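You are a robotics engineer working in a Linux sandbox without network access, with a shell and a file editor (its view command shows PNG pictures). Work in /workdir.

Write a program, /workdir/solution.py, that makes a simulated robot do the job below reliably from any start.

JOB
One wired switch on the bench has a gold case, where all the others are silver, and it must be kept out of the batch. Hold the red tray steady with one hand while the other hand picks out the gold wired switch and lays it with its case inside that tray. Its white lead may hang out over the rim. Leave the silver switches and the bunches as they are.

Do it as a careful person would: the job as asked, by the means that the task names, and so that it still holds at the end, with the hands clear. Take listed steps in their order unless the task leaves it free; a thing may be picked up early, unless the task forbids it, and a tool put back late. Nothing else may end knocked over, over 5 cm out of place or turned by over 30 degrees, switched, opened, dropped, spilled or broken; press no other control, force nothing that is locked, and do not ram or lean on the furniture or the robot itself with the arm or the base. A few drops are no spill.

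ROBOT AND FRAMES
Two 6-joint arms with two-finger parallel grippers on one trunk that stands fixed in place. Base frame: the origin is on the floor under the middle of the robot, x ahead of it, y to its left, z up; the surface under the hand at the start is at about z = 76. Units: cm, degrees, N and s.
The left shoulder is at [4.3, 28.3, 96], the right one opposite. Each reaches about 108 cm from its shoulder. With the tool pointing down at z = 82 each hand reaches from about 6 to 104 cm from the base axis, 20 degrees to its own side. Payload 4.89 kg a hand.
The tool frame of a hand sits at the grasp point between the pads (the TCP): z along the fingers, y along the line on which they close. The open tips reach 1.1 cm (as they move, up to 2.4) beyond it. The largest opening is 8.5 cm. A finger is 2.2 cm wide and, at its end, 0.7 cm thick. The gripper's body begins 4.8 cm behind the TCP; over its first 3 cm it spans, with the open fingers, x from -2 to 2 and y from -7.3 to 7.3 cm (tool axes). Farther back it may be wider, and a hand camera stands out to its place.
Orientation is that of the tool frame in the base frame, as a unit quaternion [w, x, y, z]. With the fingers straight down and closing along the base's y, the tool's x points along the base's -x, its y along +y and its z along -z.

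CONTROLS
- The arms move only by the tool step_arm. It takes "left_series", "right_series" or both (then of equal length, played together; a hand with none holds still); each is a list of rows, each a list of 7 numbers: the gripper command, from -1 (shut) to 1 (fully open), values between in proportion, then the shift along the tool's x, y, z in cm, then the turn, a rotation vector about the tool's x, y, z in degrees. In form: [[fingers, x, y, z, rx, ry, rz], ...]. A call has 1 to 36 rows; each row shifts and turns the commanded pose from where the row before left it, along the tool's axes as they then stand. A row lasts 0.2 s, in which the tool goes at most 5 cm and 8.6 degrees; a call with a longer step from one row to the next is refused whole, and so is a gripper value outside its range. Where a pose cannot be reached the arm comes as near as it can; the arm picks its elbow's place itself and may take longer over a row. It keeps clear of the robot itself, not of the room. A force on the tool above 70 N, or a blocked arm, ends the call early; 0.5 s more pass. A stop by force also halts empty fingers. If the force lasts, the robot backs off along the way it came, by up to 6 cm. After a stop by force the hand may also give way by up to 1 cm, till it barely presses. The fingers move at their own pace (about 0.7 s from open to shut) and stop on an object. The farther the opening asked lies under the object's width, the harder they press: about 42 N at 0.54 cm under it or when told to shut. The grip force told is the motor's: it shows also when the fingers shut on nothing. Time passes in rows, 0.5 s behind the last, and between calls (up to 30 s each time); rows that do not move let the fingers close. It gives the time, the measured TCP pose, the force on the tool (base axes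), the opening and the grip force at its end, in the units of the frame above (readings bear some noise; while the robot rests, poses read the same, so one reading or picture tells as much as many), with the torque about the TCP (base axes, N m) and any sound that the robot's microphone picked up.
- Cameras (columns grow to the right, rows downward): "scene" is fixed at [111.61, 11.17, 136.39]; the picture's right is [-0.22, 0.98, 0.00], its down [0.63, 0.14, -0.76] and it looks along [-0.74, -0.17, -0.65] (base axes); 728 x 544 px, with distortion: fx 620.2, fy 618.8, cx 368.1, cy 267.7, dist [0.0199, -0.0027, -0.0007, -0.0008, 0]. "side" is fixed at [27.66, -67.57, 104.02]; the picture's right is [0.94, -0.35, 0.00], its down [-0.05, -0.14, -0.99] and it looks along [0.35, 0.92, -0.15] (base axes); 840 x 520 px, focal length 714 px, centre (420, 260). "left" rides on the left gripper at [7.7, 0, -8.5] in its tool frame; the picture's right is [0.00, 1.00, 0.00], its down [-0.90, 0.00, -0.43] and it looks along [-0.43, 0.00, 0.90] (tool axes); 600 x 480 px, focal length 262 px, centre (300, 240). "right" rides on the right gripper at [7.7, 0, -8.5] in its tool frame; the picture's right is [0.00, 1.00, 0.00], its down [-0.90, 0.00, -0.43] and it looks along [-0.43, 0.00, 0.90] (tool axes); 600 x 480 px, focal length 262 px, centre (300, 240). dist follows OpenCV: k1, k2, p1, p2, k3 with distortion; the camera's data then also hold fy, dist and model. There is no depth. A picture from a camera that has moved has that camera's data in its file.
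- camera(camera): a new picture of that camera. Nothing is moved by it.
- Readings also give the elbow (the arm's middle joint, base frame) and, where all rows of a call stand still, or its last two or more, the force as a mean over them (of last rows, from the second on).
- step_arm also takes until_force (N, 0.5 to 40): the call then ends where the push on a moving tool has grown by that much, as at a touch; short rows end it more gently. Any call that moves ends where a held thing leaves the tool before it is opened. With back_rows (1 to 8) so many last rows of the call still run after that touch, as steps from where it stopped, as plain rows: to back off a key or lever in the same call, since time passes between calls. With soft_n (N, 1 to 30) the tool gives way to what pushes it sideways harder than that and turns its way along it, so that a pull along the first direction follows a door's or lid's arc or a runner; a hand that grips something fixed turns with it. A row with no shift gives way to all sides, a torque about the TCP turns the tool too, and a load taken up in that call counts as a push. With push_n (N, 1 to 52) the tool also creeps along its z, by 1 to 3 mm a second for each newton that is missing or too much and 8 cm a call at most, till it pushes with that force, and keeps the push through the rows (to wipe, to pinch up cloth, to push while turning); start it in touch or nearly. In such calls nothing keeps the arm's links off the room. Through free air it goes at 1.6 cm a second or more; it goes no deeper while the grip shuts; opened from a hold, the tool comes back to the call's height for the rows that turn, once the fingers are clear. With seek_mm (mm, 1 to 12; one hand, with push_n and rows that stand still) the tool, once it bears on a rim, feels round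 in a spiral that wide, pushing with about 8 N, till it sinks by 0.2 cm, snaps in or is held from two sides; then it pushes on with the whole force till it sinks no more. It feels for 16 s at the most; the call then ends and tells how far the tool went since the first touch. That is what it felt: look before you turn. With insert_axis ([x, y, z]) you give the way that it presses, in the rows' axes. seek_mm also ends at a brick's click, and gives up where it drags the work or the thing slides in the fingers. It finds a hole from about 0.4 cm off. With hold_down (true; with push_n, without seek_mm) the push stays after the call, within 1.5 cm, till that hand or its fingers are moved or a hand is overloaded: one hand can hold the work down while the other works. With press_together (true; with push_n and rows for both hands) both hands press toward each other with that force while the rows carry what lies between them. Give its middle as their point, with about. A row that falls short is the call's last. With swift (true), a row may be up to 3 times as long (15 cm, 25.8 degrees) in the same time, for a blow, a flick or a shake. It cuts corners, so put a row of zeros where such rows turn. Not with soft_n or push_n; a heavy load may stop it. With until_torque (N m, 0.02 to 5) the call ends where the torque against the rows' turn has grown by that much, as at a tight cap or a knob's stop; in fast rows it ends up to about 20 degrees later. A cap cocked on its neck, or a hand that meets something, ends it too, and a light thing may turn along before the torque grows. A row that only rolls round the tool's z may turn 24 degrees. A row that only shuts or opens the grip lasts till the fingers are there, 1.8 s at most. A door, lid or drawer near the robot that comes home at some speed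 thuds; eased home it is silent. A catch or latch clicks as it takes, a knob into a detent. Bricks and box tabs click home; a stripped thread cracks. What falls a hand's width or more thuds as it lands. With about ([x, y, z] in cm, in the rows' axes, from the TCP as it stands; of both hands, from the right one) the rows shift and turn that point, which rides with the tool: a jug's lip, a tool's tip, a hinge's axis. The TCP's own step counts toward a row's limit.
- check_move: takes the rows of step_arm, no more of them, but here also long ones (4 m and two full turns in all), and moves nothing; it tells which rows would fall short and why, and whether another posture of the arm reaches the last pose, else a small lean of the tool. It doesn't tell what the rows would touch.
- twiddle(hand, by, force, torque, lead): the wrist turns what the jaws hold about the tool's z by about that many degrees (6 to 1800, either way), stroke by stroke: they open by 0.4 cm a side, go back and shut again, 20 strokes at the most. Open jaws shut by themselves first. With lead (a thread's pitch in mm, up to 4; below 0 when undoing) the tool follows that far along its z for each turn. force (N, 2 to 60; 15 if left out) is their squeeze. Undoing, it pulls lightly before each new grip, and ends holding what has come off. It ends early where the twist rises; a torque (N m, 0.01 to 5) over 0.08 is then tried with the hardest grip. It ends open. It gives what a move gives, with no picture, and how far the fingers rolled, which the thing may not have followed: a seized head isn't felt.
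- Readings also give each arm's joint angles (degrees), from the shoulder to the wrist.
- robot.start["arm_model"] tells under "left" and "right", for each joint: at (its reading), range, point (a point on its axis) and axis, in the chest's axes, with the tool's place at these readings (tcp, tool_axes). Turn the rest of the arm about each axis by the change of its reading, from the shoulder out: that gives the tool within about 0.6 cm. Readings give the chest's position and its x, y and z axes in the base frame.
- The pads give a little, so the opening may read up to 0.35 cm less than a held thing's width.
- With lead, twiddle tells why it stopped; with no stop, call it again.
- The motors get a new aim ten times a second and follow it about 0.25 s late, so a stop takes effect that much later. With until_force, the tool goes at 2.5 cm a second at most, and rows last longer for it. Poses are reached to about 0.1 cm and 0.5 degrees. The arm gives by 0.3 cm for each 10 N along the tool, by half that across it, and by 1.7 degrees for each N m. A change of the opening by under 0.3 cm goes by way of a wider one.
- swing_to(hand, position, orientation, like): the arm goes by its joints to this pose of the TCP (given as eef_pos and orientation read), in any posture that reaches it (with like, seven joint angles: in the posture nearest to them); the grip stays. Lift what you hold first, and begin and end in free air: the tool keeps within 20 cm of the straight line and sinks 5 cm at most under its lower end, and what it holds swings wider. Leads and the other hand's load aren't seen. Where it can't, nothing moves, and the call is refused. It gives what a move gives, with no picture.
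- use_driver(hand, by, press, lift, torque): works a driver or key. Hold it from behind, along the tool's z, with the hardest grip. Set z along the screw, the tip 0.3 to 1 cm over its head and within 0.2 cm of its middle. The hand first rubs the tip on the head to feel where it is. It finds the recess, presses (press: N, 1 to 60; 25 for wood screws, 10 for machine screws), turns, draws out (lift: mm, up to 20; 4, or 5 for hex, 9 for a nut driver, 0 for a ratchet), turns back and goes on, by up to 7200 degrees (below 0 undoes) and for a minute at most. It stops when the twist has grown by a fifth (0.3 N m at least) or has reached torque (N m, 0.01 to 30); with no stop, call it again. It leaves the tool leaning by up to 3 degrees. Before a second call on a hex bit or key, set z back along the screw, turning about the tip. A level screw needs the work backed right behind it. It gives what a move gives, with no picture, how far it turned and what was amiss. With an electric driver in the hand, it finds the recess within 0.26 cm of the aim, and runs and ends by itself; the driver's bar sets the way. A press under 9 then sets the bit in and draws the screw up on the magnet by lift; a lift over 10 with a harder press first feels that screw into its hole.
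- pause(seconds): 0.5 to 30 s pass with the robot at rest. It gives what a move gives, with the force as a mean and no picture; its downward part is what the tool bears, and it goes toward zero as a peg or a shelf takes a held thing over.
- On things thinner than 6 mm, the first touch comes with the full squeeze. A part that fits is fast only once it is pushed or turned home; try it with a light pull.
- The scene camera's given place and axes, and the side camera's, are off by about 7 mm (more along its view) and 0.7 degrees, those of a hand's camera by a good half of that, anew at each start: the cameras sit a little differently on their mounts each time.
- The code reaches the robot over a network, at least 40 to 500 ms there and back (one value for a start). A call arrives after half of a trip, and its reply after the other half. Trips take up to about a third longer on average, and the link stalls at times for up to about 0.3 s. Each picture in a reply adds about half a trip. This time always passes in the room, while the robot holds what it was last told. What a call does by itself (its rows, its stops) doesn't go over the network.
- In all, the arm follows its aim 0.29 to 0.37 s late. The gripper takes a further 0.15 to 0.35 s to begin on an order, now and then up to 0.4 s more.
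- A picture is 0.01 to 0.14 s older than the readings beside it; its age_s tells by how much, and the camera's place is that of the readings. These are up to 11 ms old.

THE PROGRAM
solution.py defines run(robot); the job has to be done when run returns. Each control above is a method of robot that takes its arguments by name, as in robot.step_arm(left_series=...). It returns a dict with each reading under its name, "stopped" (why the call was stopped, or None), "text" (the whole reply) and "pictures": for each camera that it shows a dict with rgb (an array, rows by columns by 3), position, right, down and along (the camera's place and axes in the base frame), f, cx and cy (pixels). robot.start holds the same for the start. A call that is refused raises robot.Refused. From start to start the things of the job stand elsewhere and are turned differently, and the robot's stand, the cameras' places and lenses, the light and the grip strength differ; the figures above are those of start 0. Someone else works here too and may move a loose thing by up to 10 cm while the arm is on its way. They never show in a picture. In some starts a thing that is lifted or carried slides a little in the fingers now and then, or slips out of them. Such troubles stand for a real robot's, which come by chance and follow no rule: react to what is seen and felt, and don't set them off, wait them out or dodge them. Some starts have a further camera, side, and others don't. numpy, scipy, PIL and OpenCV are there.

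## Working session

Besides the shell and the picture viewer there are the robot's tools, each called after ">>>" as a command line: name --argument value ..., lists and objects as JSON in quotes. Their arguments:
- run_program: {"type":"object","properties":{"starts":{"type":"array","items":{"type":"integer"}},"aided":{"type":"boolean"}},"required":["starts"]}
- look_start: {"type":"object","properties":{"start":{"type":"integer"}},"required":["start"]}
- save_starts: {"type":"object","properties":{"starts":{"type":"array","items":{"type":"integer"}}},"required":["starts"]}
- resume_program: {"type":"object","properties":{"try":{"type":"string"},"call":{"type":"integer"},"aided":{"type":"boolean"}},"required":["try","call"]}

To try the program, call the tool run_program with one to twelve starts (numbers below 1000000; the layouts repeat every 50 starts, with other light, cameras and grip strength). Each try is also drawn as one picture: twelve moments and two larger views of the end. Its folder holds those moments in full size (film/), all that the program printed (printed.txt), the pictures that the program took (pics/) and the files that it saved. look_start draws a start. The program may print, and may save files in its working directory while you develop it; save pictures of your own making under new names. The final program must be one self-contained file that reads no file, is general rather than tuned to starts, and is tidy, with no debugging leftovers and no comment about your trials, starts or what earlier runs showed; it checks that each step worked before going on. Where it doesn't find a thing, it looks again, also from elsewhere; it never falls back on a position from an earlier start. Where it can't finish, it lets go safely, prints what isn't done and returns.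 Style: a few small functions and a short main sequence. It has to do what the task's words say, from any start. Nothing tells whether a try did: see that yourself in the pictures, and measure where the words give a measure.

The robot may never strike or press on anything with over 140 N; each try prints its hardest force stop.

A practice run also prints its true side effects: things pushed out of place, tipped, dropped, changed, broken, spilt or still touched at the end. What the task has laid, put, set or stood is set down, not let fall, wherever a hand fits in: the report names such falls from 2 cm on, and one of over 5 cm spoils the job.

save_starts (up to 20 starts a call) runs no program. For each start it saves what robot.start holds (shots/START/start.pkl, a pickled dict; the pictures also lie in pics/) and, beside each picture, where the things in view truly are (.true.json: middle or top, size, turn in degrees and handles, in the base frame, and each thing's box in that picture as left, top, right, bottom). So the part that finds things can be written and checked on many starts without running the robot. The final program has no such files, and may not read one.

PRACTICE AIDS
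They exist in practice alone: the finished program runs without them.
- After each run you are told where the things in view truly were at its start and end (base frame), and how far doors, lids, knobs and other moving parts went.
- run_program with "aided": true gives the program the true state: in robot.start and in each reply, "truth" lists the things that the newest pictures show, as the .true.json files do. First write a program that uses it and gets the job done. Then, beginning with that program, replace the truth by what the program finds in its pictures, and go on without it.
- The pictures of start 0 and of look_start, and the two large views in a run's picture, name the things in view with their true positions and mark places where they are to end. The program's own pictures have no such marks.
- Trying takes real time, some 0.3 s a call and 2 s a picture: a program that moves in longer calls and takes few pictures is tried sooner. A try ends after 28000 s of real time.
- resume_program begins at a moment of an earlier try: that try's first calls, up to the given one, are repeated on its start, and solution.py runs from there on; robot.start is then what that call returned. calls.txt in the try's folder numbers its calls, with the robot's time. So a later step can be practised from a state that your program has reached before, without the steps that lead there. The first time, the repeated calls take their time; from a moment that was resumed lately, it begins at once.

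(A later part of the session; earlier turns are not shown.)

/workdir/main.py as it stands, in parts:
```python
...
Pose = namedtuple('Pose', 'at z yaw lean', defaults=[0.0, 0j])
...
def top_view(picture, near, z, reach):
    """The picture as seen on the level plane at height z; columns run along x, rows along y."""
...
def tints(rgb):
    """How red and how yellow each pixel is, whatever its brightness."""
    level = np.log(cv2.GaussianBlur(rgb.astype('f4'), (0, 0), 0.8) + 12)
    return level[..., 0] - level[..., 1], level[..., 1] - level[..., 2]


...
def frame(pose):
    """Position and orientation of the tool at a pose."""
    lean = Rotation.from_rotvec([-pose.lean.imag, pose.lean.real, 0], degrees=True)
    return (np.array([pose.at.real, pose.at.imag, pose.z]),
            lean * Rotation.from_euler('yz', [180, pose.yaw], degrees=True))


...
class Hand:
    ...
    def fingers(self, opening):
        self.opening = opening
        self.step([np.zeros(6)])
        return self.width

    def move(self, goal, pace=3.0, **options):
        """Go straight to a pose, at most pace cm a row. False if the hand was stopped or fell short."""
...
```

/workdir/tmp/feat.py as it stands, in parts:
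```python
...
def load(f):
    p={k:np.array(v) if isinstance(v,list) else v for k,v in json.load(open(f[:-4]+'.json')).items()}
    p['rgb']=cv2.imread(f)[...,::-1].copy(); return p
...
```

```bash
cd /workdir && cat runs/006_start1/log.txt; ls runs/006_start1/pics; echo; cat runs/006_start2/log.txt | head -60; ls runs/006_start2/pics; cat tmp/sheet.py; cat tmp/feat.py
```

```text
   r t1.3 (59.74,-17.89,100.10 yaw0 lean0) True e(0.00,0.04,-0.01,0.0) w3.64 F1 j11 
   r t2.4 (58.59,-23.39,102.00 yaw0 lean0) True e(0.03,0.09,0.04,0.0) w3.64 F1 j6 
  see_tray P(54.93,-1.06 yaw1 17.11x14.91 f0.88 m0.76) 
   l t5.4 (60.93,-1.06,97.00 yaw0 lean0) True e(-0.03,-0.17,-0.28,0.1) w3.55 F1 j27 
  see_tray P(55.72,-0.81 yaw0 15.43x12.21 f0.95 m1.45) 
   l t8.7 (55.72,5.19,97.00 yaw90 lean0) True e(-0.07,-0.10,0.03,0.0) w3.55 F1 j114 
  see_tray P(56.43,-1.10 yaw0 15.50x12.21 f0.95 m1.38) 
* measure P(56.22,-0.60 yaw0 15.50x12.21 f0.95 m1.38) ERR parts tray 0.02,0.40 yaw 0 tilt 0
   l t10.9 (50.37,3.10,87.00 yaw90 lean50) True e(0.02,0.11,0.10,-0.2) w3.55 F1 j103 
  see_tray P(56.58,-1.24 yaw0 15.36x12.50 f0.72 m1.43) 
* is_still_there True 
   l t11.9 (50.37,3.10,84.50 yaw90 lean50) True e(-0.06,-0.05,-0.10,-0.2) w3.55 F1 j103 
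   l t14.5 (50.37,3.10,79.80 yaw90 lean50) True e(0.01,-0.00,0.19,-0.1) w3.55 F1 j103 
   fingers left 0 -> 0.27 
* pinch_tray True 
  see_case P(74.57,4.37 yaw35 2.58x2.43 f0.88 m0.25) 
   r t19.8 (80.57,4.37,92.00 yaw0 lean0) True e(-0.32,0.15,-0.11,0.0) w3.64 F0 j23 
  see_case P(76.58,4.02 yaw35 2.49x2.18 f0.89 m0.09) 
   r t21.0 (82.58,4.02,92.00 yaw0 lean0) True e(-0.21,0.06,0.07,0.0) w3.64 F1 j22 
  see_case P(76.56,4.05 yaw34 2.45x2.15 f0.89 m0.03) 
   r t24.2 (76.56,-1.95,92.00 yaw-90 lean0) True e(0.10,0.08,0.00,-0.1) w3.64 F1 j110 
  see_case P(76.34,4.14 yaw34 2.51x2.21 f0.87 m0.10) 
* measure P(76.50,4.20 yaw34 2.51x2.21 f0.87 m0.10) ERR wired switch -0.10,0.10 yaw -2 tilt 0
* grip_pose (76.50,4.20,78.30 yaw-56 lean0) 
   r t25.9 (76.50,4.20,92.00 yaw-56 lean0) True e(0.07,0.02,-0.02,0.1) w3.64 F2 j80 
   r t30.3 (76.50,4.20,82.90 yaw-56 lean0) True e(0.07,0.03,-0.10,0.0) w3.64 F1 j80 
  see_case P(76.42,4.05 yaw127 2.47x2.46 f0.88 m0.11) 
* is_still_there True 
   r t32.5 (76.50,4.20,79.50 yaw-56 lean0) True e(0.06,0.15,-0.08,0.0) w3.64 F1 j80 
   r t34.5 (76.50,4.20,77.30 yaw-56 lean0) False e(-0.05,0.23,1.02,0.0) w3.64 F1 j81 stopped in row 7 (right hand): touch
   r t35.3 (76.45,4.43,78.52 yaw-56 lean0) True e(0.02,-0.14,-0.02,0.0) w3.64 F1 j80 
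   fingers right 0 -> 2.41 
   r t38.2 (76.45,4.43,82.90 yaw-56 lean0) True e(-0.02,-0.21,-0.07,0.0) w2.41 F1 j80 
* pick_case True 
   r t40.9 (66.02,-2.80,82.90 yaw-85 lean0) True e(-0.02,-0.12,-0.07,-0.1) w2.41 F0 j107 
   r t43.0 (57.02,-2.80,82.90 yaw-85 lean0) True e(0.03,-0.29,0.14,-0.2) w2.41 F0 j110 
   r t45.0 (57.02,-2.80,79.50 yaw-85 lean0) True e(0.08,-0.19,-0.06,-0.2) w2.41 F1 j110 
   r t45.0 (57.02,-2.80,77.30 yaw-85 lean0) False e(0.08,-0.19,2.14,-0.2) w2.41 F1 j110 NOT RUN
* lay_case True 
   fingers right 3.6 -> 3.6 
   r t48.3 (57.02,-2.80,87.00 yaw-85 lean0) True e(-0.04,-0.14,-0.13,-0.2) w3.6 F1 j111 
   r t49.8 (57.02,-2.80,97.00 yaw-85 lean0) True e(-0.18,-0.14,-0.08,-0.2) w3.6 F1 j111 
   r t52.6 (62.22,-0.60,97.00 yaw0 lean0) True e(0.07,-0.28,-0.03,0.1) w3.6 F1 j25 
  see_tray P(56.22,-0.88 yaw0 15.50x12.36 f0.85 m1.32) 
   r t55.9 (56.22,-6.60,97.00 yaw-90 lean0) True e(0.05,-0.22,-0.11,0.2) w3.6 F0 j112 
  see_tray P(56.04,-0.77 yaw0 15.39x12.30 f0.86 m1.23) 
* lies_inside False 
  see_case P(56.92,-19.38 yaw159 2.12x0.80 f0.79 m0.11) 
   r t59.5 (62.92,-19.38,92.00 yaw0 lean0) True e(0.06,-0.09,-0.31,-0.1) w3.6 F1 j9 
  see_case None 
* measure None 
   r t61.9 (72.22,-0.60,100.00 yaw0 lean0) True e(0.03,-0.26,-0.25,-0.2) w3.6 F1 j22 
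  see_case None 
   r t63.9 (84.22,-0.60,100.00 yaw0 lean0) True e(-0.58,-0.20,-0.08,-0.2) w3.6 F1 j19 
  see_case None 
   r t66.2 (72.22,14.40,100.00 yaw0 lean0) True e(-0.35,-0.28,-0.27,-0.2) w3.6 F1 j32 
  see_case None 
   r t69.3 (72.22,-15.60,100.00 yaw0 lean0) True e(-0.31,-0.48,-0.33,-0.2) w3.6 F1 j11 
  see_case None 
   r t71.2 (60.22,-8.60,100.00 yaw0 lean0) True e(-0.49,-0.25,0.14,-0.2) w3.6 F0 j20 
  see_case None 
   fingers left 3.6 -> 3.6 
   l t74.7 (50.37,3.10,87.00 yaw90 lean50) True e(-0.13,0.03,0.01,-0.1) w3.6 F1 j103 
   l t76.1 (50.37,3.10,97.00 yaw90 lean50) True e(0.05,0.09,0.21,0.0) w3.6 F1 j103 
   l t80.4 (58.59,32.61,102.00 yaw0 lean0) True e(-0.05,-0.18,0.05,-0.2) w3.6 F0 j-4 
   r t81.7 (62.22,-0.60,97.00 yaw0 lean0) True e(-0.49,-0.24,0.03,-0.2) w3.6 F1 j26 
  see_tray P(56.18,-0.95 yaw0 15.64x12.43 f0.93 m1.41) 
   r t84.9 (56.22,-6.60,97.00 yaw-90 lean0) True e(-0.46,-0.35,-0.18,0.0) w3.6 F1 j112 
  see_tray P(56.04,-0.88 yaw0 15.50x12.29 f0.94 m1.26) 
* lies_inside False 
   r t86.0 (56.22,-6.60,97.00 yaw-90 lean0) True e(-0.45,-0.31,-0.19,0.0) w3.6 F1 j112 
   r t89.0 (58.59,-23.39,102.00 yaw0 lean0) True e(-0.58,-0.29,-0.31,-0.1) w3.6 F0 j5 
  see_tray P(54.90,-1.09 yaw1 17.04x14.86 f0.83 m1.00) 
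   l t92.6 (60.90,-1.09,97.00 yaw0 lean0) True e(-0.10,-0.54,-0.06,-0.1) w3.6 F1 j27 
  see_tray P(55.61,-0.92 yaw1 15.41x12.21 f0.93 m1.48) 
   l t95.8 (55.61,5.08,97.00 yaw90 lean0) True e(-0.08,0.02,0.12,0.2) w3.6 F1 j114 
  see_tray P(56.39,-1.17 yaw0 15.43x12.21 f0.94 m1.39) 
* measure P(56.12,-0.65 yaw0 15.43x12.21 f0.94 m1.39) ERR parts tray -0.08,0.35 yaw 0 tilt 0
   l t98.0 (50.25,3.01,87.00 yaw90 lean50) True e(-0.04,0.10,0.09,-0.2) w3.6 F1 j104 
  see_tray P(56.48,-1.29 yaw0 15.50x12.50 f0.70 m1.77) 
* is_still_there True 
   l t99.1 (50.25,3.01,84.50 yaw90 lean50) True e(-0.10,0.10,0.03,-0.1) w3.6 F1 j104 
   l t101.8 (50.25,3.01,79.80 yaw90 lean50) True e(-0.00,-0.07,0.12,-0.1) w3.6 F1 j104 
   fingers left 0 -> 0.3 
* pinch_tray True 
  see_case None 
   r t106.0 (72.12,-0.65,100.00 yaw0 lean0) True e(-0.58,-0.21,0.00,-0.2) w3.6 F1 j22 
  see_case None 
   r t108.3 (84.12,-0.65,100.00 yaw0 lean0) True e(-0.49,-0.20,0.08,-0.2) w3.6 F1 j19 
  see_case None 
   r t110.7 (72.12,14.35,100.00 yaw0 lean0) True e(-0.51,-0.26,-0.04,-0.2) w3.6 F1 j32 
  see_case None 
   r t113.9 (72.12,-15.65,100.00 yaw0 lean0) True e(-0.52,-0.39,-0.14,-0.2) w3.6 F1 j11 
  see_case None 
   r t115.9 (60.12,-8.65,100.00 yaw0 lean0) True e(-0.23,-0.44,-0.09,-0.2) w3.6 F1 j19 
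  see_case None 
   fingers left 3.6 -> 3.6 
   l t119.1 (50.25,3.01,87.00 yaw90 lean50) True e(-0.04,0.07,0.02,-0.1) w3.6 F1 j104 
   l t120.6 (50.25,3.01,97.00 yaw90 lean50) True e(0.08,0.13,0.03,-0.1) w3.6 F1 j104 
   l t124.9 (58.59,32.61,102.00 yaw0 lean0) True e(-0.04,0.14,0.06,0.1) w3.6 F1 j-4 
   r t126.1 (62.12,-0.65,97.00 yaw0 lean0) True e(-0.12,-0.42,-0.09,-0.2) w3.6 F0 j25 
  see_tray P(56.12,-0.90 yaw0 15.57x12.36 f0.94 m1.39) 
   r t129.4 (56.12,-6.65,97.00 yaw-90 lean0) True e(-0.43,-0.17,-0.16,0.0) w3.6 F1 j112 
  see_tray P(55.94,-0.76 yaw0 15.43x12.29 f0.94 m1.27) 
* lies_inside False 
   fingers right 3.6 -> 3.6 
   r t131.3 (56.12,-6.65,97.00 yaw-90 lean0) True e(-0.43,-0.16,-0.15,0.1) w3.6 F1 j112 
   fingers left 3.6 -> 3.6 
   l t133.1 (58.59,32.61,102.00 yaw0 lean0) True e(-0.05,0.13,0.07,-0.3) w3.6 F1 j-5 
   l t133.9 (58.59,32.61,102.00 yaw0 lean0) True e(-0.05,0.13,0.07,-0.3) w3.6 F0 j-5 
   l t134.8 (58.59,32.61,102.00 yaw0 lean0) True e(-0.05,0.13,0.07,-0.3) w3.6 F1 j-5 
   r t135.6 (56.12,-6.65,97.00 yaw-90 lean0) True e(-0.43,-0.16,-0.16,0.1) w3.6 F1 j112 
   r t138.7 (58.59,-23.39,102.00 yaw0 lean0) True e(-0.47,-0.21,-0.29,0.1) w3.6 F0 j5 
000_left.json
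000_left.png
000_right.json
000_right.png
000_scene.json
000_scene.png
000_side.json
000_side.png
003_scene.json
003_scene.png
005_left.json
005_left.png
008_left.json
008_left.png
010_left.json
010_left.png
015_scene.json
015_scene.png
017_right.json
017_right.png
019_right.json
019_right.png
022_right.json
022_right.png
026_right.json
026_right.png
043_right.json
043_right.png
045_right.json
045_right.png
046_scene.json
046_scene.png
048_right.json
048_right.png
051_right.json
051_right.png
053_right.json
053_right.png
055_right.json
055_right.png
058_right.json
058_right.png
060_right.json
060_right.png
068_right.json
068_right.png
070_right.json
070_right.png
074_scene.json
074_scene.png
076_left.json
076_left.png
079_left.json
079_left.png
081_left.json
081_left.png
086_scene.json
086_scene.png
088_right.json
088_right.png
090_right.json
090_right.png
093_right.json
093_right.png
095_right.json
095_right.png
097_right.json
097_right.png
105_right.json
105_right.png
107_right.json
107_right.png

   r t1.5 (58.76,-23.31,99.25 yaw0 lean0) True e(0.00,0.03,-0.01,0.0) w3.65 F1 j6 
   r t2.9 (63.98,-24.61,102.00 yaw0 lean0) True e(0.01,0.05,0.02,0.0) w3.65 F0 j4 
  see_tray P(57.14,4.88 yaw1 15.75x14.74 f0.86 m0.61) 
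   l t6.0 (63.14,4.88,97.00 yaw0 lean0) True e(0.08,0.03,-0.01,0.0) w3.64 F1 j22 
  see_tray P(56.35,4.45 yaw0 15.50x12.21 f0.96 m0.66) 
   l t9.5 (56.35,10.45,97.00 yaw90 lean0) True e(0.07,0.07,0.01,0.0) w3.64 F1 j109 
  see_tray P(55.96,4.09 yaw0 15.50x12.14 f0.97 m0.59) 
* measure P(56.34,4.08 yaw0 15.50x12.14 f0.97 m0.59) ERR parts tray 0.04,0.08 yaw 0 tilt 0
   l t12.0 (50.49,7.78,87.00 yaw90 lean50) True e(0.09,0.02,0.06,0.0) w3.64 F0 j94 
  see_tray P(55.94,4.08 yaw0 15.21x12.29 f0.75 m0.83) 
* is_still_there True 
   l t13.3 (50.49,7.78,84.50 yaw90 lean50) True e(0.04,0.02,0.02,0.0) w3.64 F1 j94 
   l t16.2 (50.49,7.78,79.80 yaw90 lean50) True e(0.06,0.05,0.04,0.1) w3.64 F1 j94 
   fingers left 0 -> 0.26 
* pinch_tray True 
  see_case P(64.68,9.20 yaw104 2.84x2.46 f0.81 m0.08) 
   r t21.4 (70.68,9.20,92.00 yaw0 lean0) True e(-0.06,0.08,0.11,0.0) w3.65 F1 j29 
  see_case None 
* measure None 
   r t23.3 (72.34,4.08,100.00 yaw0 lean0) True e(-0.05,0.03,0.07,0.0) w3.65 F1 j25 
  see_case None 
   r t25.4 (84.34,4.08,100.00 yaw0 lean0) False e(-3.59,0.03,-0.02,0.0) w3.65 F1 j23 
   r t26.8 (72.34,19.08,100.00 yaw0 lean0) False e(5.35,-10.15,-0.09,0.0) w3.65 F1 j27 
   r t29.1 (72.34,-10.92,100.00 yaw0 lean0) True e(0.14,-0.01,0.00,0.0) w3.65 F1 j14 
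  see_case P(64.95,7.80 yaw103 2.89x2.30 f0.87 m0.03) 
   r t31.8 (70.95,7.80,92.00 yaw0 lean0) True e(0.16,-0.04,0.03,0.0) w3.65 F1 j28 
  see_case None 
* measure None 
   r t34.1 (60.34,-3.92,100.00 yaw0 lean0) True e(0.13,-0.01,-0.08,0.0) w3.65 F1 j23 
  see_case P(64.79,8.02 yaw94 2.87x2.28 f0.84 m0.13) 
   r t36.6 (70.79,8.02,92.00 yaw0 lean0) True e(0.07,0.02,-0.01,0.0) w3.65 F0 j28 
  see_case None 
* measure None 
   fingers left 3.6 -> 3.6 
   l t40.3 (50.49,7.78,87.00 yaw90 lean50) True e(0.01,0.06,0.00,0.0) w3.6 F1 j94 
   l t41.9 (50.49,7.78,97.00 yaw90 lean50) True e(-0.11,0.12,0.00,0.0) w3.6 F1 j94 
   l t46.4 (63.98,31.39,102.00 yaw0 lean0) True e(-0.00,0.11,0.05,0.1) w3.6 F1 j-3 
   r t48.0 (62.34,4.08,97.00 yaw0 lean0) True e(0.02,0.02,0.01,0.0) w3.65 F1 j29 
  see_tray P(56.61,4.09 yaw-0 15.06x11.90 f0.95 m0.60) 
   r t51.6 (56.34,-1.92,97.00 yaw-90 lean0) True e(0.10,-0.01,-0.07,0.2) w3.65 F0 j116 
  see_tray P(56.44,4.11 yaw0 14.86x11.71 f0.97 m0.55) 
* lies_inside False 
   r t52.9 (56.34,-1.92,97.00 yaw-90 lean0) True e(0.09,0.01,-0.08,0.2) w3.65 F1 j116 
   r t56.1 (63.98,-24.61,102.00 yaw0 lean0) True e(0.04,-0.04,-0.01,-0.2) w3.65 F1 j4 
  see_tray P(57.31,4.90 yaw1 15.73x14.66 f0.86 m0.61) 
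   l t59.3 (63.31,4.90,97.00 yaw0 lean0) True e(0.09,0.01,0.07,0.1) w3.6 F1 j22 
  see_tray P(56.44,4.46 yaw-0 15.41x12.20 f0.97 m0.69) 
   l t62.9 (56.44,10.46,97.00 yaw90 lean0) True e(0.10,0.02,-0.06,0.0) w3.6 F1 j109 
  see_tray P(56.12,4.03 yaw0 15.50x12.14 f0.97 m0.60) 
* measure P(56.49,4.08 yaw-0 15.50x12.14 f0.97 m0.60) ERR parts tray 0.09,0.08 yaw -0 tilt 0
   l t65.3 (50.66,7.80,87.00 yaw90 lean50) True e(0.09,0.17,0.01,0.0) w3.6 F1 j94 
  see_tray P(56.07,4.01 yaw0 15.36x12.36 f0.74 m0.85) 
* is_still_there True 
   l t66.6 (50.66,7.80,84.50 yaw90 lean50) True e(0.10,0.18,0.02,0.1) w3.6 F1 j94 
   l t69.4 (50.66,7.80,79.80 yaw90 lean50) True e(0.00,0.10,-0.05,0.1) w3.6 F0 j94 
   fingers left 0 -> 0.27 
* pinch_tray True 
  see_case P(64.78,9.25 yaw108 2.83x2.53 f0.78 m0.09) 
   r t74.8 (70.78,9.25,92.00 yaw0 lean0) True e(0.10,-0.03,0.08,-0.3) w3.65 F1 j29 
  see_case None 
000_left.json
000_left.png
000_right.json
000_right.png
000_scene.json
000_scene.png
000_side.json
000_side.png
003_scene.json
003_scene.png
005_left.json
005_left.png
008_left.json
008_left.png
010_left.json
010_left.png
015_scene.json
015_scene.png
017_right.json
017_right.png
020_right.json
020_right.png
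025_right.json
025_right.png
027_right.json
027_right.png
029_right.json
029_right.png
032_right.json
032_right.png
040_right.json
040_right.png
043_right.json
043_right.png
046_scene.json
046_scene.png
048_left.json
048_left.png
051_left.json
051_left.png
053_left.json
053_left.png
058_scene.json
058_scene.png
060_right.json
060_right.png
063_right.json
063_right.png
068_right.json
068_right.png
070_right.json
070_right.png
072_right.json
072_right.png
075_right.json
075_right.png
083_right.json
083_right.png
085_right.json
085_right.png
import sys,glob,cv2,numpy as np
# sheet.py out cols width files...
out,cols,w=sys.argv[1],int(sys.argv[2]),int(sys.argv[3]); fs=sys.argv[4:]
h=int(w*.8); ims=[]
for f in fs:
    im=cv2.imread(f); k=min(w/im.shape[1],h/im.shape[0]); im=cv2.resize(im,None,fx=k,fy=k,interpolation=cv2.INTER_AREA if k<1 else cv2.INTER_CUBIC)
    c=np.zeros((h,w,3),np.uint8); c[:im.shape[0],:im.shape[1]]=im[:h,:w]
    p=f.split('/'); cv2.putText(c,(p[1] if len(p)>2 else '')+' '+p[-1][:-4],(4,16),0,.5,(0,255,255),1); ims.append(c)
while len(ims)%cols: ims.append(np.zeros((h,w,3),np.uint8))
cv2.imwrite(out,np.vstack([np.hstack(ims[i:i+cols]) for i in range(0,len(ims),cols)]))
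import pickle,json,numpy as np,sys,glob,cv2
sys.path.insert(0,'.')
import main as M
def load(f):
    p={k:np.array(v) if isinstance(v,list) else v for k,v in json.load(open(f[:-4]+'.json')).items()}
    p['rgb']=cv2.imread(f)[...,::-1].copy(); return p
def feats(pic,near,reach):
    red,yel=M.tints(pic['rgb']); grey=(abs(red)<.15)&(abs(yel)<.25); cast=np.median(red[grey]),np.median(yel[grey])
    v=M.top_view(pic,near,M.CASE_TOP,reach); r,y=M.tints(v); r-=cast[0]; y-=cast[1]
    for p in M.patches(pic,lambda red,yellow:(yellow>0.19)&(red>0.03)&(red<yellow),near,M.CASE_TOP,reach):
        if not(1.5<p.length<3.8 and .65<p.width<3 and p.fill>.65): continue
        c=(p.at-near+reach*(1+1j))*M.PIXELS
        m=np.zeros(r.shape,'u1'); cv2.fillPoly(m,[cv2.boxPoints(((c.real,c.imag),(p.length*M.PIXELS*.7,p.width*M.PIXELS*.7),p.yaw)).astype('i4')],1); m=m>0
        l=np.log(v[...,1][m]+12.)
        yield p,np.median(y[m]),np.median(r[m]),np.subtract(*np.percentile(l,[80,20])),cv2.getRectSubPix(v,(70,70),(c.real,c.imag))
if __name__=='__main__':
    tru=[];fal=[]
    for s in range(30):
        d=pickle.load(open(f'shots/{s}/start.pkl','rb'))
        T=json.load(open(f'shots/{s}/pics/000_scene.true.json'))['things']; g=complex(*T[0]['centre'][:2]); t=complex(*T[1]['centre'][:2])
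        pics=[d['pictures'][c] for c in ['scene','left','right']]
        for f in glob.glob(f'runs/005_start{s}/pics/0[01]*_right.png')[:4]+glob.glob(f'runs/005_start{s}/pics/00[12]*_left.png'): pics.append(load(f))
        for pic in pics:
            for p,y,r,u,im in feats(pic,t+10,35):
                (tru if abs(p.at-g)<3.5 else fal).append(([p.length,p.width,p.fill,y,r,u],im))
    np.set_printoptions(precision=2,suppress=True,linewidth=150)
    for n,a in (('true',tru),('false',fal)):
        print(n,len(a)); print(np.percentile([x[0] for x in a],[0,5,25,50,75,95,100],axis=0))
    ims=[]
    for f,im in fal[:60]:
        im=cv2.resize(im,(120,120)); cv2.putText(im,f'{f[3]:.2f} {f[4]:.2f} {f[5]:.2f}',(0,12),0,.4,(0,255,255)); ims.append(im)
    while len(ims)%12: ims.append(ims[0]*0)
    cv2.imwrite('tmp/s.png',np.vstack([np.hstack(ims[i:i+12]) for i in range(0,len(ims),12)])[...,::-1])
```

```bash
cd /workdir && python3 tmp/sheet.py tmp/a.png 2 700 runs/006_start1/pics/043_right.png runs/006_start1/pics/070_right.png runs/006_start2/pics/017_right.png runs/006_start2/pics/027_right.png
```

```text
(no output)
```

View /workdir/tmp/a.png

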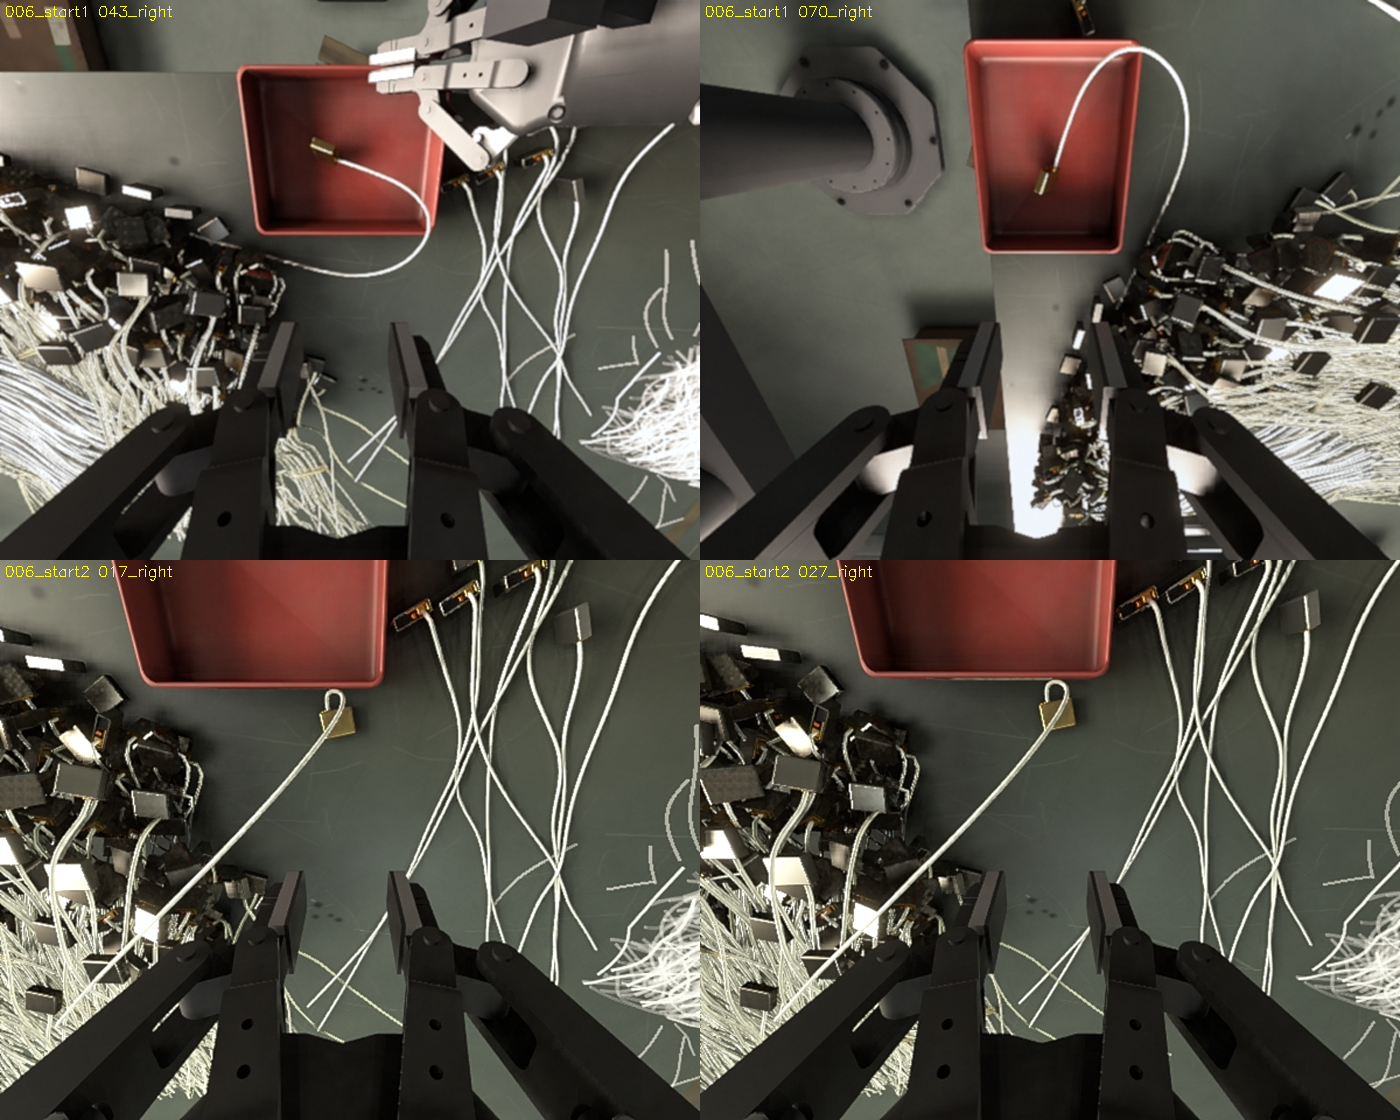

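```bash
cd /workdir && cat > tmp/tv.py <<'E'
import sys; sys.path.insert(0,'.'); sys.path.insert(0,'tmp')
import numpy as np,cv2,main as M
from feat import load
def show(f,near,reach=4):
    pic=load(f); red,yel=M.tints(pic['rgb']); grey=(abs(red)<.15)&(abs(yel)<.25); cast=np.median(red[grey]),np.median(yel[grey])
    v=M.top_view(pic,near,M.CASE_TOP,reach); r,y=M.tints(v); r-=cast[0]; y-=cast[1]
    g=lambda a:np.dstack([np.clip(a,0,255).astype('u1')]*3)
    m=(y>.19)&(r>.03)&(r<y)
    return cv2.resize(np.hstack([v,g(r*255),g(y*255+50),g((y>.19)*120+m*135)]),None,fx=2.5,fy=2.5,interpolation=cv2.INTER_NEAREST),r,y
if __name__=='__main__':
    L=[('runs/006_start1/pics/043_right.png',55.8-2.6j),('runs/006_start1/pics/045_right.png',55.8-2.6j),('runs/006_start1/pics/070_right.png',55.8-2.6j),('runs/006_start2/pics/017_right.png',64.8+8.3j)]
    out=[]
    for f,n in L:
        im,r,y=show(f,n); out.append(im); print(f,np.median(r),np.median(y),np.percentile(y,[90,95,99]))
    cv2.imwrite('tmp/a.png',np.vstack(out)[...,::-1])
E
python3 tmp/tv.py
```

```text
runs/006_start1/pics/043_right.png 0.6121193 0.031672716 [0.07053456 0.19130784 0.37120711]
runs/006_start1/pics/045_right.png 0.5972426 0.033914328 [0.06968937 0.18445752 0.40605435]
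runs/006_start1/pics/070_right.png 0.6165924 0.029156804 [0.06802795 0.18242871 0.39772066]
runs/006_start2/pics/017_right.png -0.01453352 0.018534184 [0.04841108 0.21708388 0.35199184]
```

View /workdir/tmp/a.png

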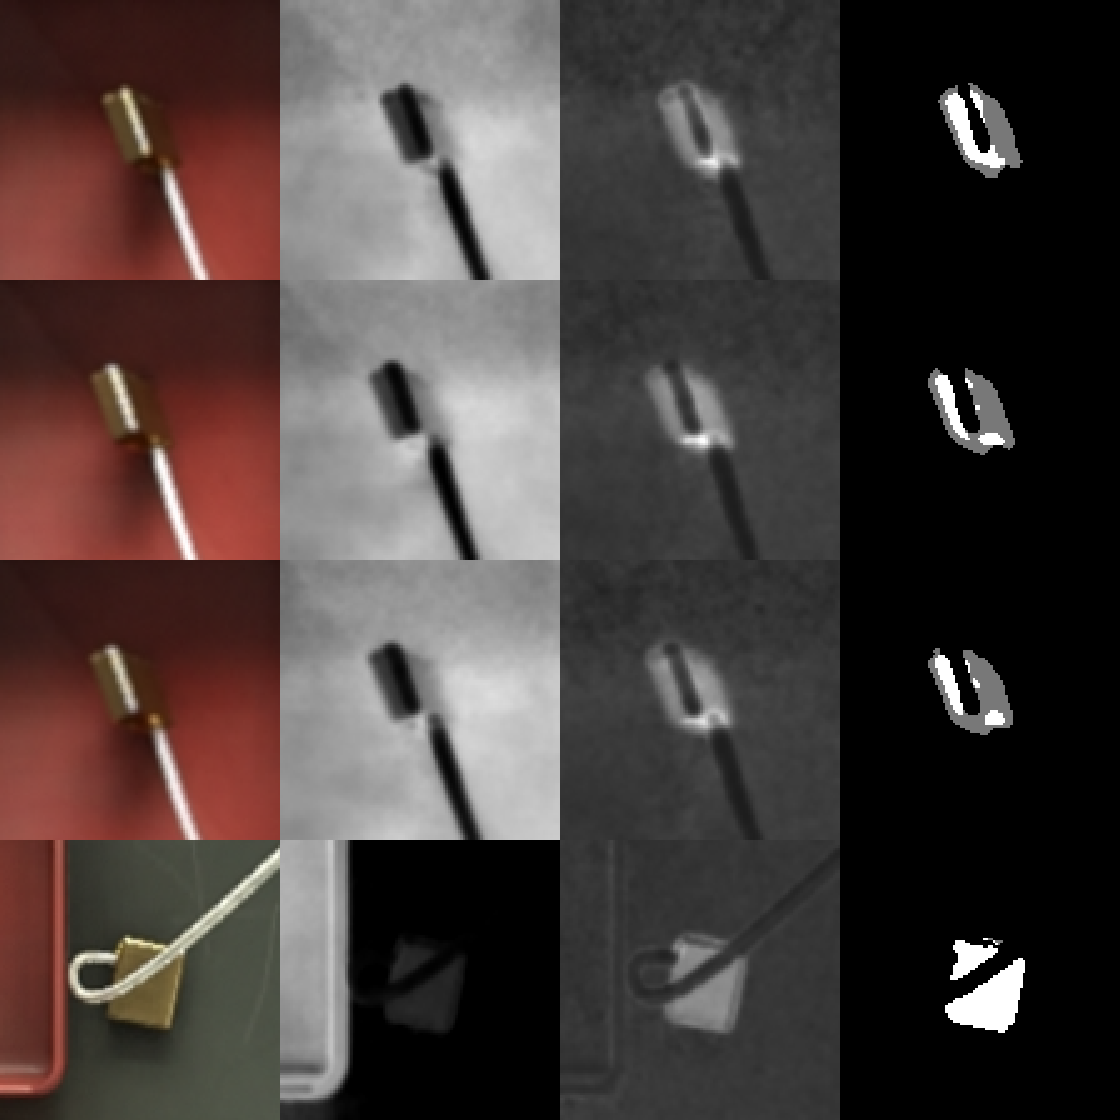

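```bash
cd /workdir && python3 - <<'E'
import pickle,json,numpy as np
for s in range(30):
    d=pickle.load(open(f'shots/{s}/start.pkl','rb'))
    T=json.load(open(f'shots/{s}/pics/000_scene.true.json'))['things']
    c=np.array(d['chest position']); g=np.array(T[0]['centre'])
    print(s,c,np.round(np.array(d['chest axes'])[0],2),g,'r',round(np.hypot(g[0]+6-c[0]-4.3,g[1]-c[1]+28.3),1))
E
sed -n 18,30p runs/006_start2/calls.txt | cut -c1-400; cat tmp/evalstart.py
```

```text
0 [-1.000e-02 -1.000e-02  9.598e+01] [ 1. -0.  0.] [75.9  6.5 76.4] r 85.1
1 [-1.000e-02 -2.000e-02  9.602e+01] [ 1. -0.  0.] [76.6  4.1 76.4] r 84.8
2 [1.0e-02 0.0e+00 9.6e+01] [ 1. -0.  0.] [64.6  8.5 76.4] r 75.8
3 [-1.0e-02  1.0e-02  9.6e+01] [ 1. -0.  0.] [74.1  0.6 76.4] r 81.1
4 [-1.000e-02  1.000e-02  9.601e+01] [ 1. -0.  0.] [69.3 -4.8 76.4] r 74.8
5 [3.000e-02 3.000e-02 9.601e+01] [ 1. -0.  0.] [77.4  5.5 76.4] r 86.0
6 [1.000e-02 1.000e-02 9.599e+01] [ 1. -0.  0.] [63.8  1.2 76.4] r 71.8
7 [1.0e-02 2.0e-02 9.6e+01] [ 1. -0.  0.] [70.9  6.  76.4] r 80.3
8 [-1.0e-02  1.0e-02  9.6e+01] [ 1. -0.  0.] [72.3 10.9 76.4] r 83.7
9 [ 0.0e+00 -1.0e-02  9.6e+01] [ 1. -0.  0.] [76.7  9.6 76.4] r 87.1
10 [1.000e-02 0.000e+00 9.598e+01] [ 1. -0.  0.] [67.3  3.7 76.4] r 76.1
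11 [ 0.000e+00 -1.000e-02  9.599e+01] [ 1. -0.  0.] [73.9 -0.3 76.4] r 80.6
12 [-1.0e-02 -0.0e+00  9.6e+01] [ 1. -0.  0.] [71.  -2.5 76.4] r 77.2
13 [-1.0e-02 -1.0e-02  9.6e+01] [ 1. -0.  0.] [70.2  9.8 76.4] r 81.4
14 [ 1.0e-02 -1.0e-02  9.6e+01] [ 1. -0.  0.] [72.6  2.2 76.4] r 80.3
15 [2.000e-02 0.000e+00 9.598e+01] [ 1. -0.  0.] [76.8  0.6 76.4] r 83.6
16 [-0.000e+00  1.000e-02  9.601e+01] [ 1. -0.  0.] [74.1 10.8 76.4] r 85.3
17 [ 0.  0. 96.] [ 1. -0.  0.] [75.5  1.8 76.4] r 82.9
18 [-1.000e-02 -1.000e-02  9.601e+01] [ 1. -0.  0.] [76.7  7.1 76.4] r 86.0
19 [ 2.0e-02 -2.0e-02  9.6e+01] [ 1. -0.  0.] [59.9  7.5 76.4] r 71.2
20 [-1.000e-02 -2.000e-02  9.601e+01] [ 1. -0.  0.] [69.5  7.  76.4] r 79.5
21 [-2.0e-02  0.0e+00  9.6e+01] [ 1. -0.  0.] [60.9  6.  76.4] r 71.4
22 [-3.000e-02 -0.000e+00  9.598e+01] [ 1. -0.  0.] [75.3  3.  76.4] r 83.1
23 [-1.0e-02 -1.0e-02  9.6e+01] [ 1. -0.  0.] [70.9  4.9 76.4] r 79.8
24 [ 1.0e-02 -2.0e-02  9.6e+01] [1. 0. 0.] [70.3 -4.3 76.4] r 75.9
25 [-1.000e-02 -1.000e-02  9.601e+01] [ 1. -0.  0.] [67.6  5.7 76.4] r 77.2
26 [-0.  0. 96.] [ 1. -0.  0.] [68.5  1.5 76.4] r 76.3
27 [ 1.000e-02 -1.000e-02  9.598e+01] [ 1. -0.  0.] [66.4  0.6 76.4] r 74.0
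28 [1.000e-02 1.000e-02 9.601e+01] [ 1. -0.  0.] [68.1  9.6 76.4] r 79.4
29 [ 1.0e-02 -1.0e-02  9.6e+01] [ 1. -0.  0.] [72.4  1.5 76.4] r 79.9
18 25.4 s step_arm
19 26.8 s step_arm
20 29.1 s step_arm
21 29.2 s camera
22 31.8 s step_arm
23 31.9 s camera
24 34.1 s step_arm
25 34.2 s camera
26 36.6 s step_arm
27 36.7 s camera
28 38.5 s step_arm
29 40.3 s step_arm
30 41.9 s step_arm
import pickle,json,numpy as np,sys,time
sys.path.insert(0,'.')
import main as M
for s in range(30):
    d=pickle.load(open(f'shots/{s}/start.pkl','rb'))
    T=json.load(open(f'shots/{s}/pics/000_scene.true.json'))['things']; g=complex(*T[0]['centre'][:2]); t=complex(*T[1]['centre'][:2])
    t0=time.time()
    tr=M.see_tray(d['pictures']['scene'],60+0j,35)
    o=f"{s:2d} tray {abs(tr.at-t):.1f} {tr.length:.0f}x{tr.width:.0f}"
    for c in ['scene','left','right','side']:
        k=M.see_case(d['pictures'][c],t+10,35)
        o+=' | '+(f"{abs(k.at-g):4.1f} {k.length:.1f}x{k.width:.1f} {k.fill:.2f}" if k else ' '*17)
    print(o,f'{time.time()-t0:.1f}s')
```

```bash
cd /workdir && cat > tmp/probe_tail.py <<'E'

def run(robot):
    holder, picker = Hand(robot, 'left'), Hand(robot, 'right')
    holder.other, picker.other = picker, holder
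    holder.move(Pose(50+45j, 102))
    picker.move(Pose(72+4j, 100))
    def chk(goal):
        (p0,r0),(p1,r1)=frame(picker.pose),frame(goal)
        row=[1.0,*map(float,r0.inv().apply(p1-p0)),*map(float,(r0.inv()*r1).as_rotvec(degrees=True))]
        r=robot.check_move(right_series=[row]); print(goal.at,goal.z,goal.yaw,r['text'][:260].replace('\n',' '))
    for z in 100,92,83:
        for x in 82,86,90: chk(Pose(x+10j,z))
    picker.move(Pose(86+4j, 100)); print(picker.reading['text'])
    picker.move(Pose(72+19j, 100)); print(picker.reading['text'])
    picker.move(Pose(70+0j, 100)); print(picker.reading['text'][:300])
    picker.fingers(0); print(picker.reading['text'][:600])
E
cat main.py tmp/probe_tail.py > solution.py
```

```text
(no output)
```

>>> run_program --starts '[2]' --aided true

```text
start 2: the program ran to its end; ended at 14 s after 15 calls; force stops 0; side effects: none; picture: runs/007_start2/film.png
truly, at the start (base frame, cm): wired switch middle [64.6, 8.5, 76.4], turned 101.0 degrees; parts tray middle [56.3, 4.0, 78.0], turned -90.0 degrees; red parts tray top [56.3, 4.0, 76.3], turned -90.0 degrees; wired switch middle [64.6, -20.6, 85.8], turned -72.0 degrees; wired switch middle [62.8, -15.4, 87.0], turned -100.0 degrees; wired switch middle [63.1, -16.3, 86.2], turned -76.0 degrees; wired switch middle [61.4, -30.1, 84.3], turned -47.0 degrees; wired switch middle [70.1, -18.5, 85.8], turned -91.0 degrees; wired switch middle [68.6, -15.2, 85.7], turned -75.0 degrees; wired switch middle [62.7, -25.0, 80.5], turned -159.0 degrees; wired switch middle [65.6, -13.1, 82.6], turned -93.0 degrees; wired switch middle [70.6, -13.9, 84.9], turned -109.0 degrees; wired switch middle [61.0, -18.7, 78.9], turned -81.0 degrees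; wired switch middle [64.7, -12.5, 81.6], turned -105.0 degrees; wired switch middle [71.5, -12.4, 84.3], turned -88.0 degrees; switch lead middle [75.4, -19.1, 84.1]
truly, at the end (base frame, cm): wired switch middle [64.6, 8.5, 76.4], turned 101.0 degrees; parts tray middle [56.3, 4.0, 78.0], turned -90.0 degrees; red parts tray top [56.3, 4.0, 76.3], turned -90.0 degrees; switch lead middle [71.3, 1.1, 84.5]; wired switch middle [76.9, -4.1, 84.9], turned -93.0 degrees; wired switch middle [73.0, -8.0, 84.9], turned -87.0 degrees; wired switch middle [79.3, -6.8, 86.6], turned -88.0 degrees; wired switch middle [79.3, -3.9, 85.1], turned -96.0 degrees; wired switch middle [74.4, -8.6, 84.3], turned -117.0 degrees; wired switch middle [80.4, -6.3, 85.5], turned -113.0 degrees; wired switch middle [67.9, -8.0, 81.9], turned -106.0 degrees; wired switch middle [71.5, -12.4, 84.3], turned -88.0 degrees; wired switch middle [69.9, -4.9, 80.2], turned -98.0 degrees; wired switch middle [70.6, -13.9, 84.9], turned -109.0 degrees; wired switch middle [68.0, -8.0, 81.1], turned -112.0 degrees; wired switch middle [68.6, -15.2, 85.7], turned -75.0 degrees
eft_joint angles: [-21.7, -7.3, 0.0, 115.0, 107.7, 90.0, -21.8]
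left_elbow: [1.08, 39.38, 138.3]
right_eef_pos: [80.84, 3.88, 99.98]
right_orientation: [0.001, 0.0, 1.0, 0.001]
right_force: [-0.1, 0.4, -0.7]
right_moment: [-0.01, -0.04, -0.01]
right_grip_width: 8.52
right_grasp_force: 0.1
right_joint angles: [22.7, 69.1, 0.0, 1.4, 70.7, 90.0, 22.7]
right_elbow: [42.38, -25.89, 111.07]
right hand out of reach, approached as far as the arm can: row 4 (row 4: joint 3 at its end (1 is at the shoulder); short by 2.3 cm and 0.0 degrees)
right joints allow a turn about the tool's z of: [150.0, -190.0]
chest position: [0.01, 0.0, 96.0]
chest axes: [[1.0, 0.0, 0.0001], [0.0, 1.0, 0.0], [-0.0001, 0.0, 1.0]]
t: 10.1
left_eef_pos: [49.94, 45.12, 102.04]
left_orientation: [0.0, 0.0, 1.0, 0.0]
left_force: [0.2, -0.2, 0.1]
left_moment: [0.0, 0.01, -0.01]
left_grip_width: 8.52
left_grasp_force: 0.1
left_joint angles: [-21.8, -7.3, 0.0, 115.0, 107.7, 90.0, -21.8]
left_elbow: [1.23, 39.5, 138.36]
right_eef_pos: [77.74, 8.86, 99.93]
right_orientation: [0.004, 0.0, 1.0, 0.0]
right_force: [0.5, 0.5, -0.5]
right_moment: [0.03, 0.01, 0.03]
right_grip_width: 8.52
right_grasp_force: 0.1
right_joint angles: [26.6, 68.8, 0.0, 2.4, 71.6, 90.2, 26.7]
right_elbow: [41.14, -23.69, 111.29]
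right hand out of reach, approached as far as the arm can: row 3 (row 3: joint 3 at its end (1 is at the shoulder); short by 3.0 cm and 0.0 degrees)
right joints allow a turn about the tool's z of: [140.0, -200.0]
chest position: [0.01, 0.0, 96.0]
chest axes: [[1.0, 0.0001, 0.0], [-0.0001, 1.0, 0.0], [0.0, 0.0, 1.0]]
t: 11.8
left_eef_pos: [49.95, 45.09, 102.04]
left_orientation: [0.0, 0.0, 1.0, 0.0]
left_force: [0.3, 0.3, -0.2]
left_moment: [-0.01, 0.0, 0.03]
left_grip_width: 8.52
left_grasp_force: 0.0
left_joint angles: [-21.8, -7.3, 0.0, 115.0, 107.7, 90.0, -21.8]
left_elbow: [1.12, 39.21, 138.35]
right_eef_po
t: 13.8
left_eef_pos: [49.95, 45.11, 102.04]
left_orientation: [0.0, 0.0, 1.0, 0.0]
left_force: [0.1, -0.3, -0.6]
left_mean force: [-0.2, 0.15, -0.01]
left_moment: [-0.01, 0.03, 0.02]
left_grip_width: 8.52
left_grasp_force: 0.0
left_joint angles: [-21.8, -7.3, 0.0, 115.0, 107.7, 90.0, -21.8]
left_elbow: [1.12, 39.21, 138.35]
right_eef_pos: [69.97, -0.15, 99.98]
right_orientation: [0.001, 0.001, 1.0, 0.003]
right_force: [-0.6, -0.4, -0.4]
right_mean force: [-0.05, -0.1, 0.04]
right_moment: [-0.05, 0.01, -0.04]
right_grip_width: 0.02
right_grasp_force: 24.4
right_joint angles: [23.0, 38.3, 0.0,
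```

```bash
cd /workdir && head -9 runs/007_start2/printed.txt | cut -c1-330; python3 - <<'E'
import pickle,numpy as np
for s in range(30):
    d=pickle.load(open(f'/workdir/shots/{s}/start.pkl','rb'))
    m=d['arm_model']['right']
    if s==0: print(m)
    print(s,d['right_elbow'],d['right_eef_pos'], (m['joints'] if isinstance(m,dict) and 'joints' in m else m)[0] if s<6 else '')
E
```

```text
(82+10j) 100 0.0 right hand would fall short: row 1 (row 1: joint 3 at its end (1 is at the shoulder); short by 4.1 cm and 0.0 degrees; no clear posture reaches the last pose from here; it does with the tool turned by [21.0, -21.0, 0.0] degrees about the base axes)
(86+10j) 100 0.0 right hand would fall short: row 1 (row 1: joint 3 at its end (1 is at the shoulder); short by 7.7 cm and 0.0 degrees; no clear posture reaches the last pose from here)
(90+10j) 100 0.0 right hand would fall short: row 1 (row 1: joint 3 at its end (1 is at the shoulder); short by 11.2 cm and 0.0 degrees; no clear posture reaches the last pose from here)
(82+10j) 92 0.0 right hand would fall short: row 1 (row 1: joint 3 at its end (1 is at the shoulder); short by 2.5 cm and 0.0 degrees; no clear posture reaches the last pose from here; it does with the tool turned by [21.0, -21.0, 0.0] degrees about the base axes)
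(86+10j) 92 0.0 right hand would fall short: row 1 (row 1: joint 3 at its end (1 is at the shoulder); short by 6.6 cm and 0.0 degrees; no clear posture reaches the last pose from here; it does with the tool turned by [21.0, -21.0, 0.0] degrees about the base axes)
(90+10j) 92 0.0 right hand would fall short: row 1 (row 1: joint 3 at its end (1 is at the shoulder); short by 10.8 cm and 0.0 degrees; no clear posture reaches the last pose from here)
(82+10j) 83 0.0 every row is in reach
(86+10j) 83 0.0 right hand would fall short: row 1 (row 1: joint 3 at its end (1 is at the shoulder); short by 5.8 cm and 0.0 degrees; no clear posture reaches the last pose from here; it does with the tool turned by [21.0, -21.0, 0.0] degrees about the base axes)
(90+10j) 83 0.0 right hand would fall short: row 1 (row 1: joint 3 at its end (1 is at the shoulder); short by 11.1 cm and 0.0 degrees; no clear posture reaches the last pose from here)
{'at': [5.41, 13.64, 0.0, 90.36, 104.0, 90.0, 5.42], 'range': [[-170.0, 170.0], [-95.0, 112.0], [0.0, 0.0], [2.0, 164.0], [-66.0, 273.0], [-170.0, 170.0], [-175.0, 175.0]], 'point': [[6.0, -42.0, 0.0], [4.7, -28.26, 0.0], [4.7, -28.26, 0.0], [15.91, -40.36, 41.3], [53.78, -36.77, 31.82], [52.58, -24.13, 31.82], [62.54, -23.19, 21.82]], 'axis': [[0.0, 0.0, 1.0], [-0.0943, 0.9955, 0.0], [0.0, 0.0, 0.0], [-0.0943, 0.9955, 0.0], [0.0943, -0.9955, 0.0], [-0.9955, -0.0943, -0.0001], [0.0001, 0.0, -1.0]], 'slides': [False, False, False, False, False, False, False], 'tcp': [62.54, -23.19, 7.61], 'tool_axes': [[-1.0, 0.0002, -0.0001], [0.0002, 1.0, 0.0], [0.0001, 0.0, -1.0]]}Traceback (most recent call last):
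  File "<stdin>", line 6, in <module>
KeyError: 0
```

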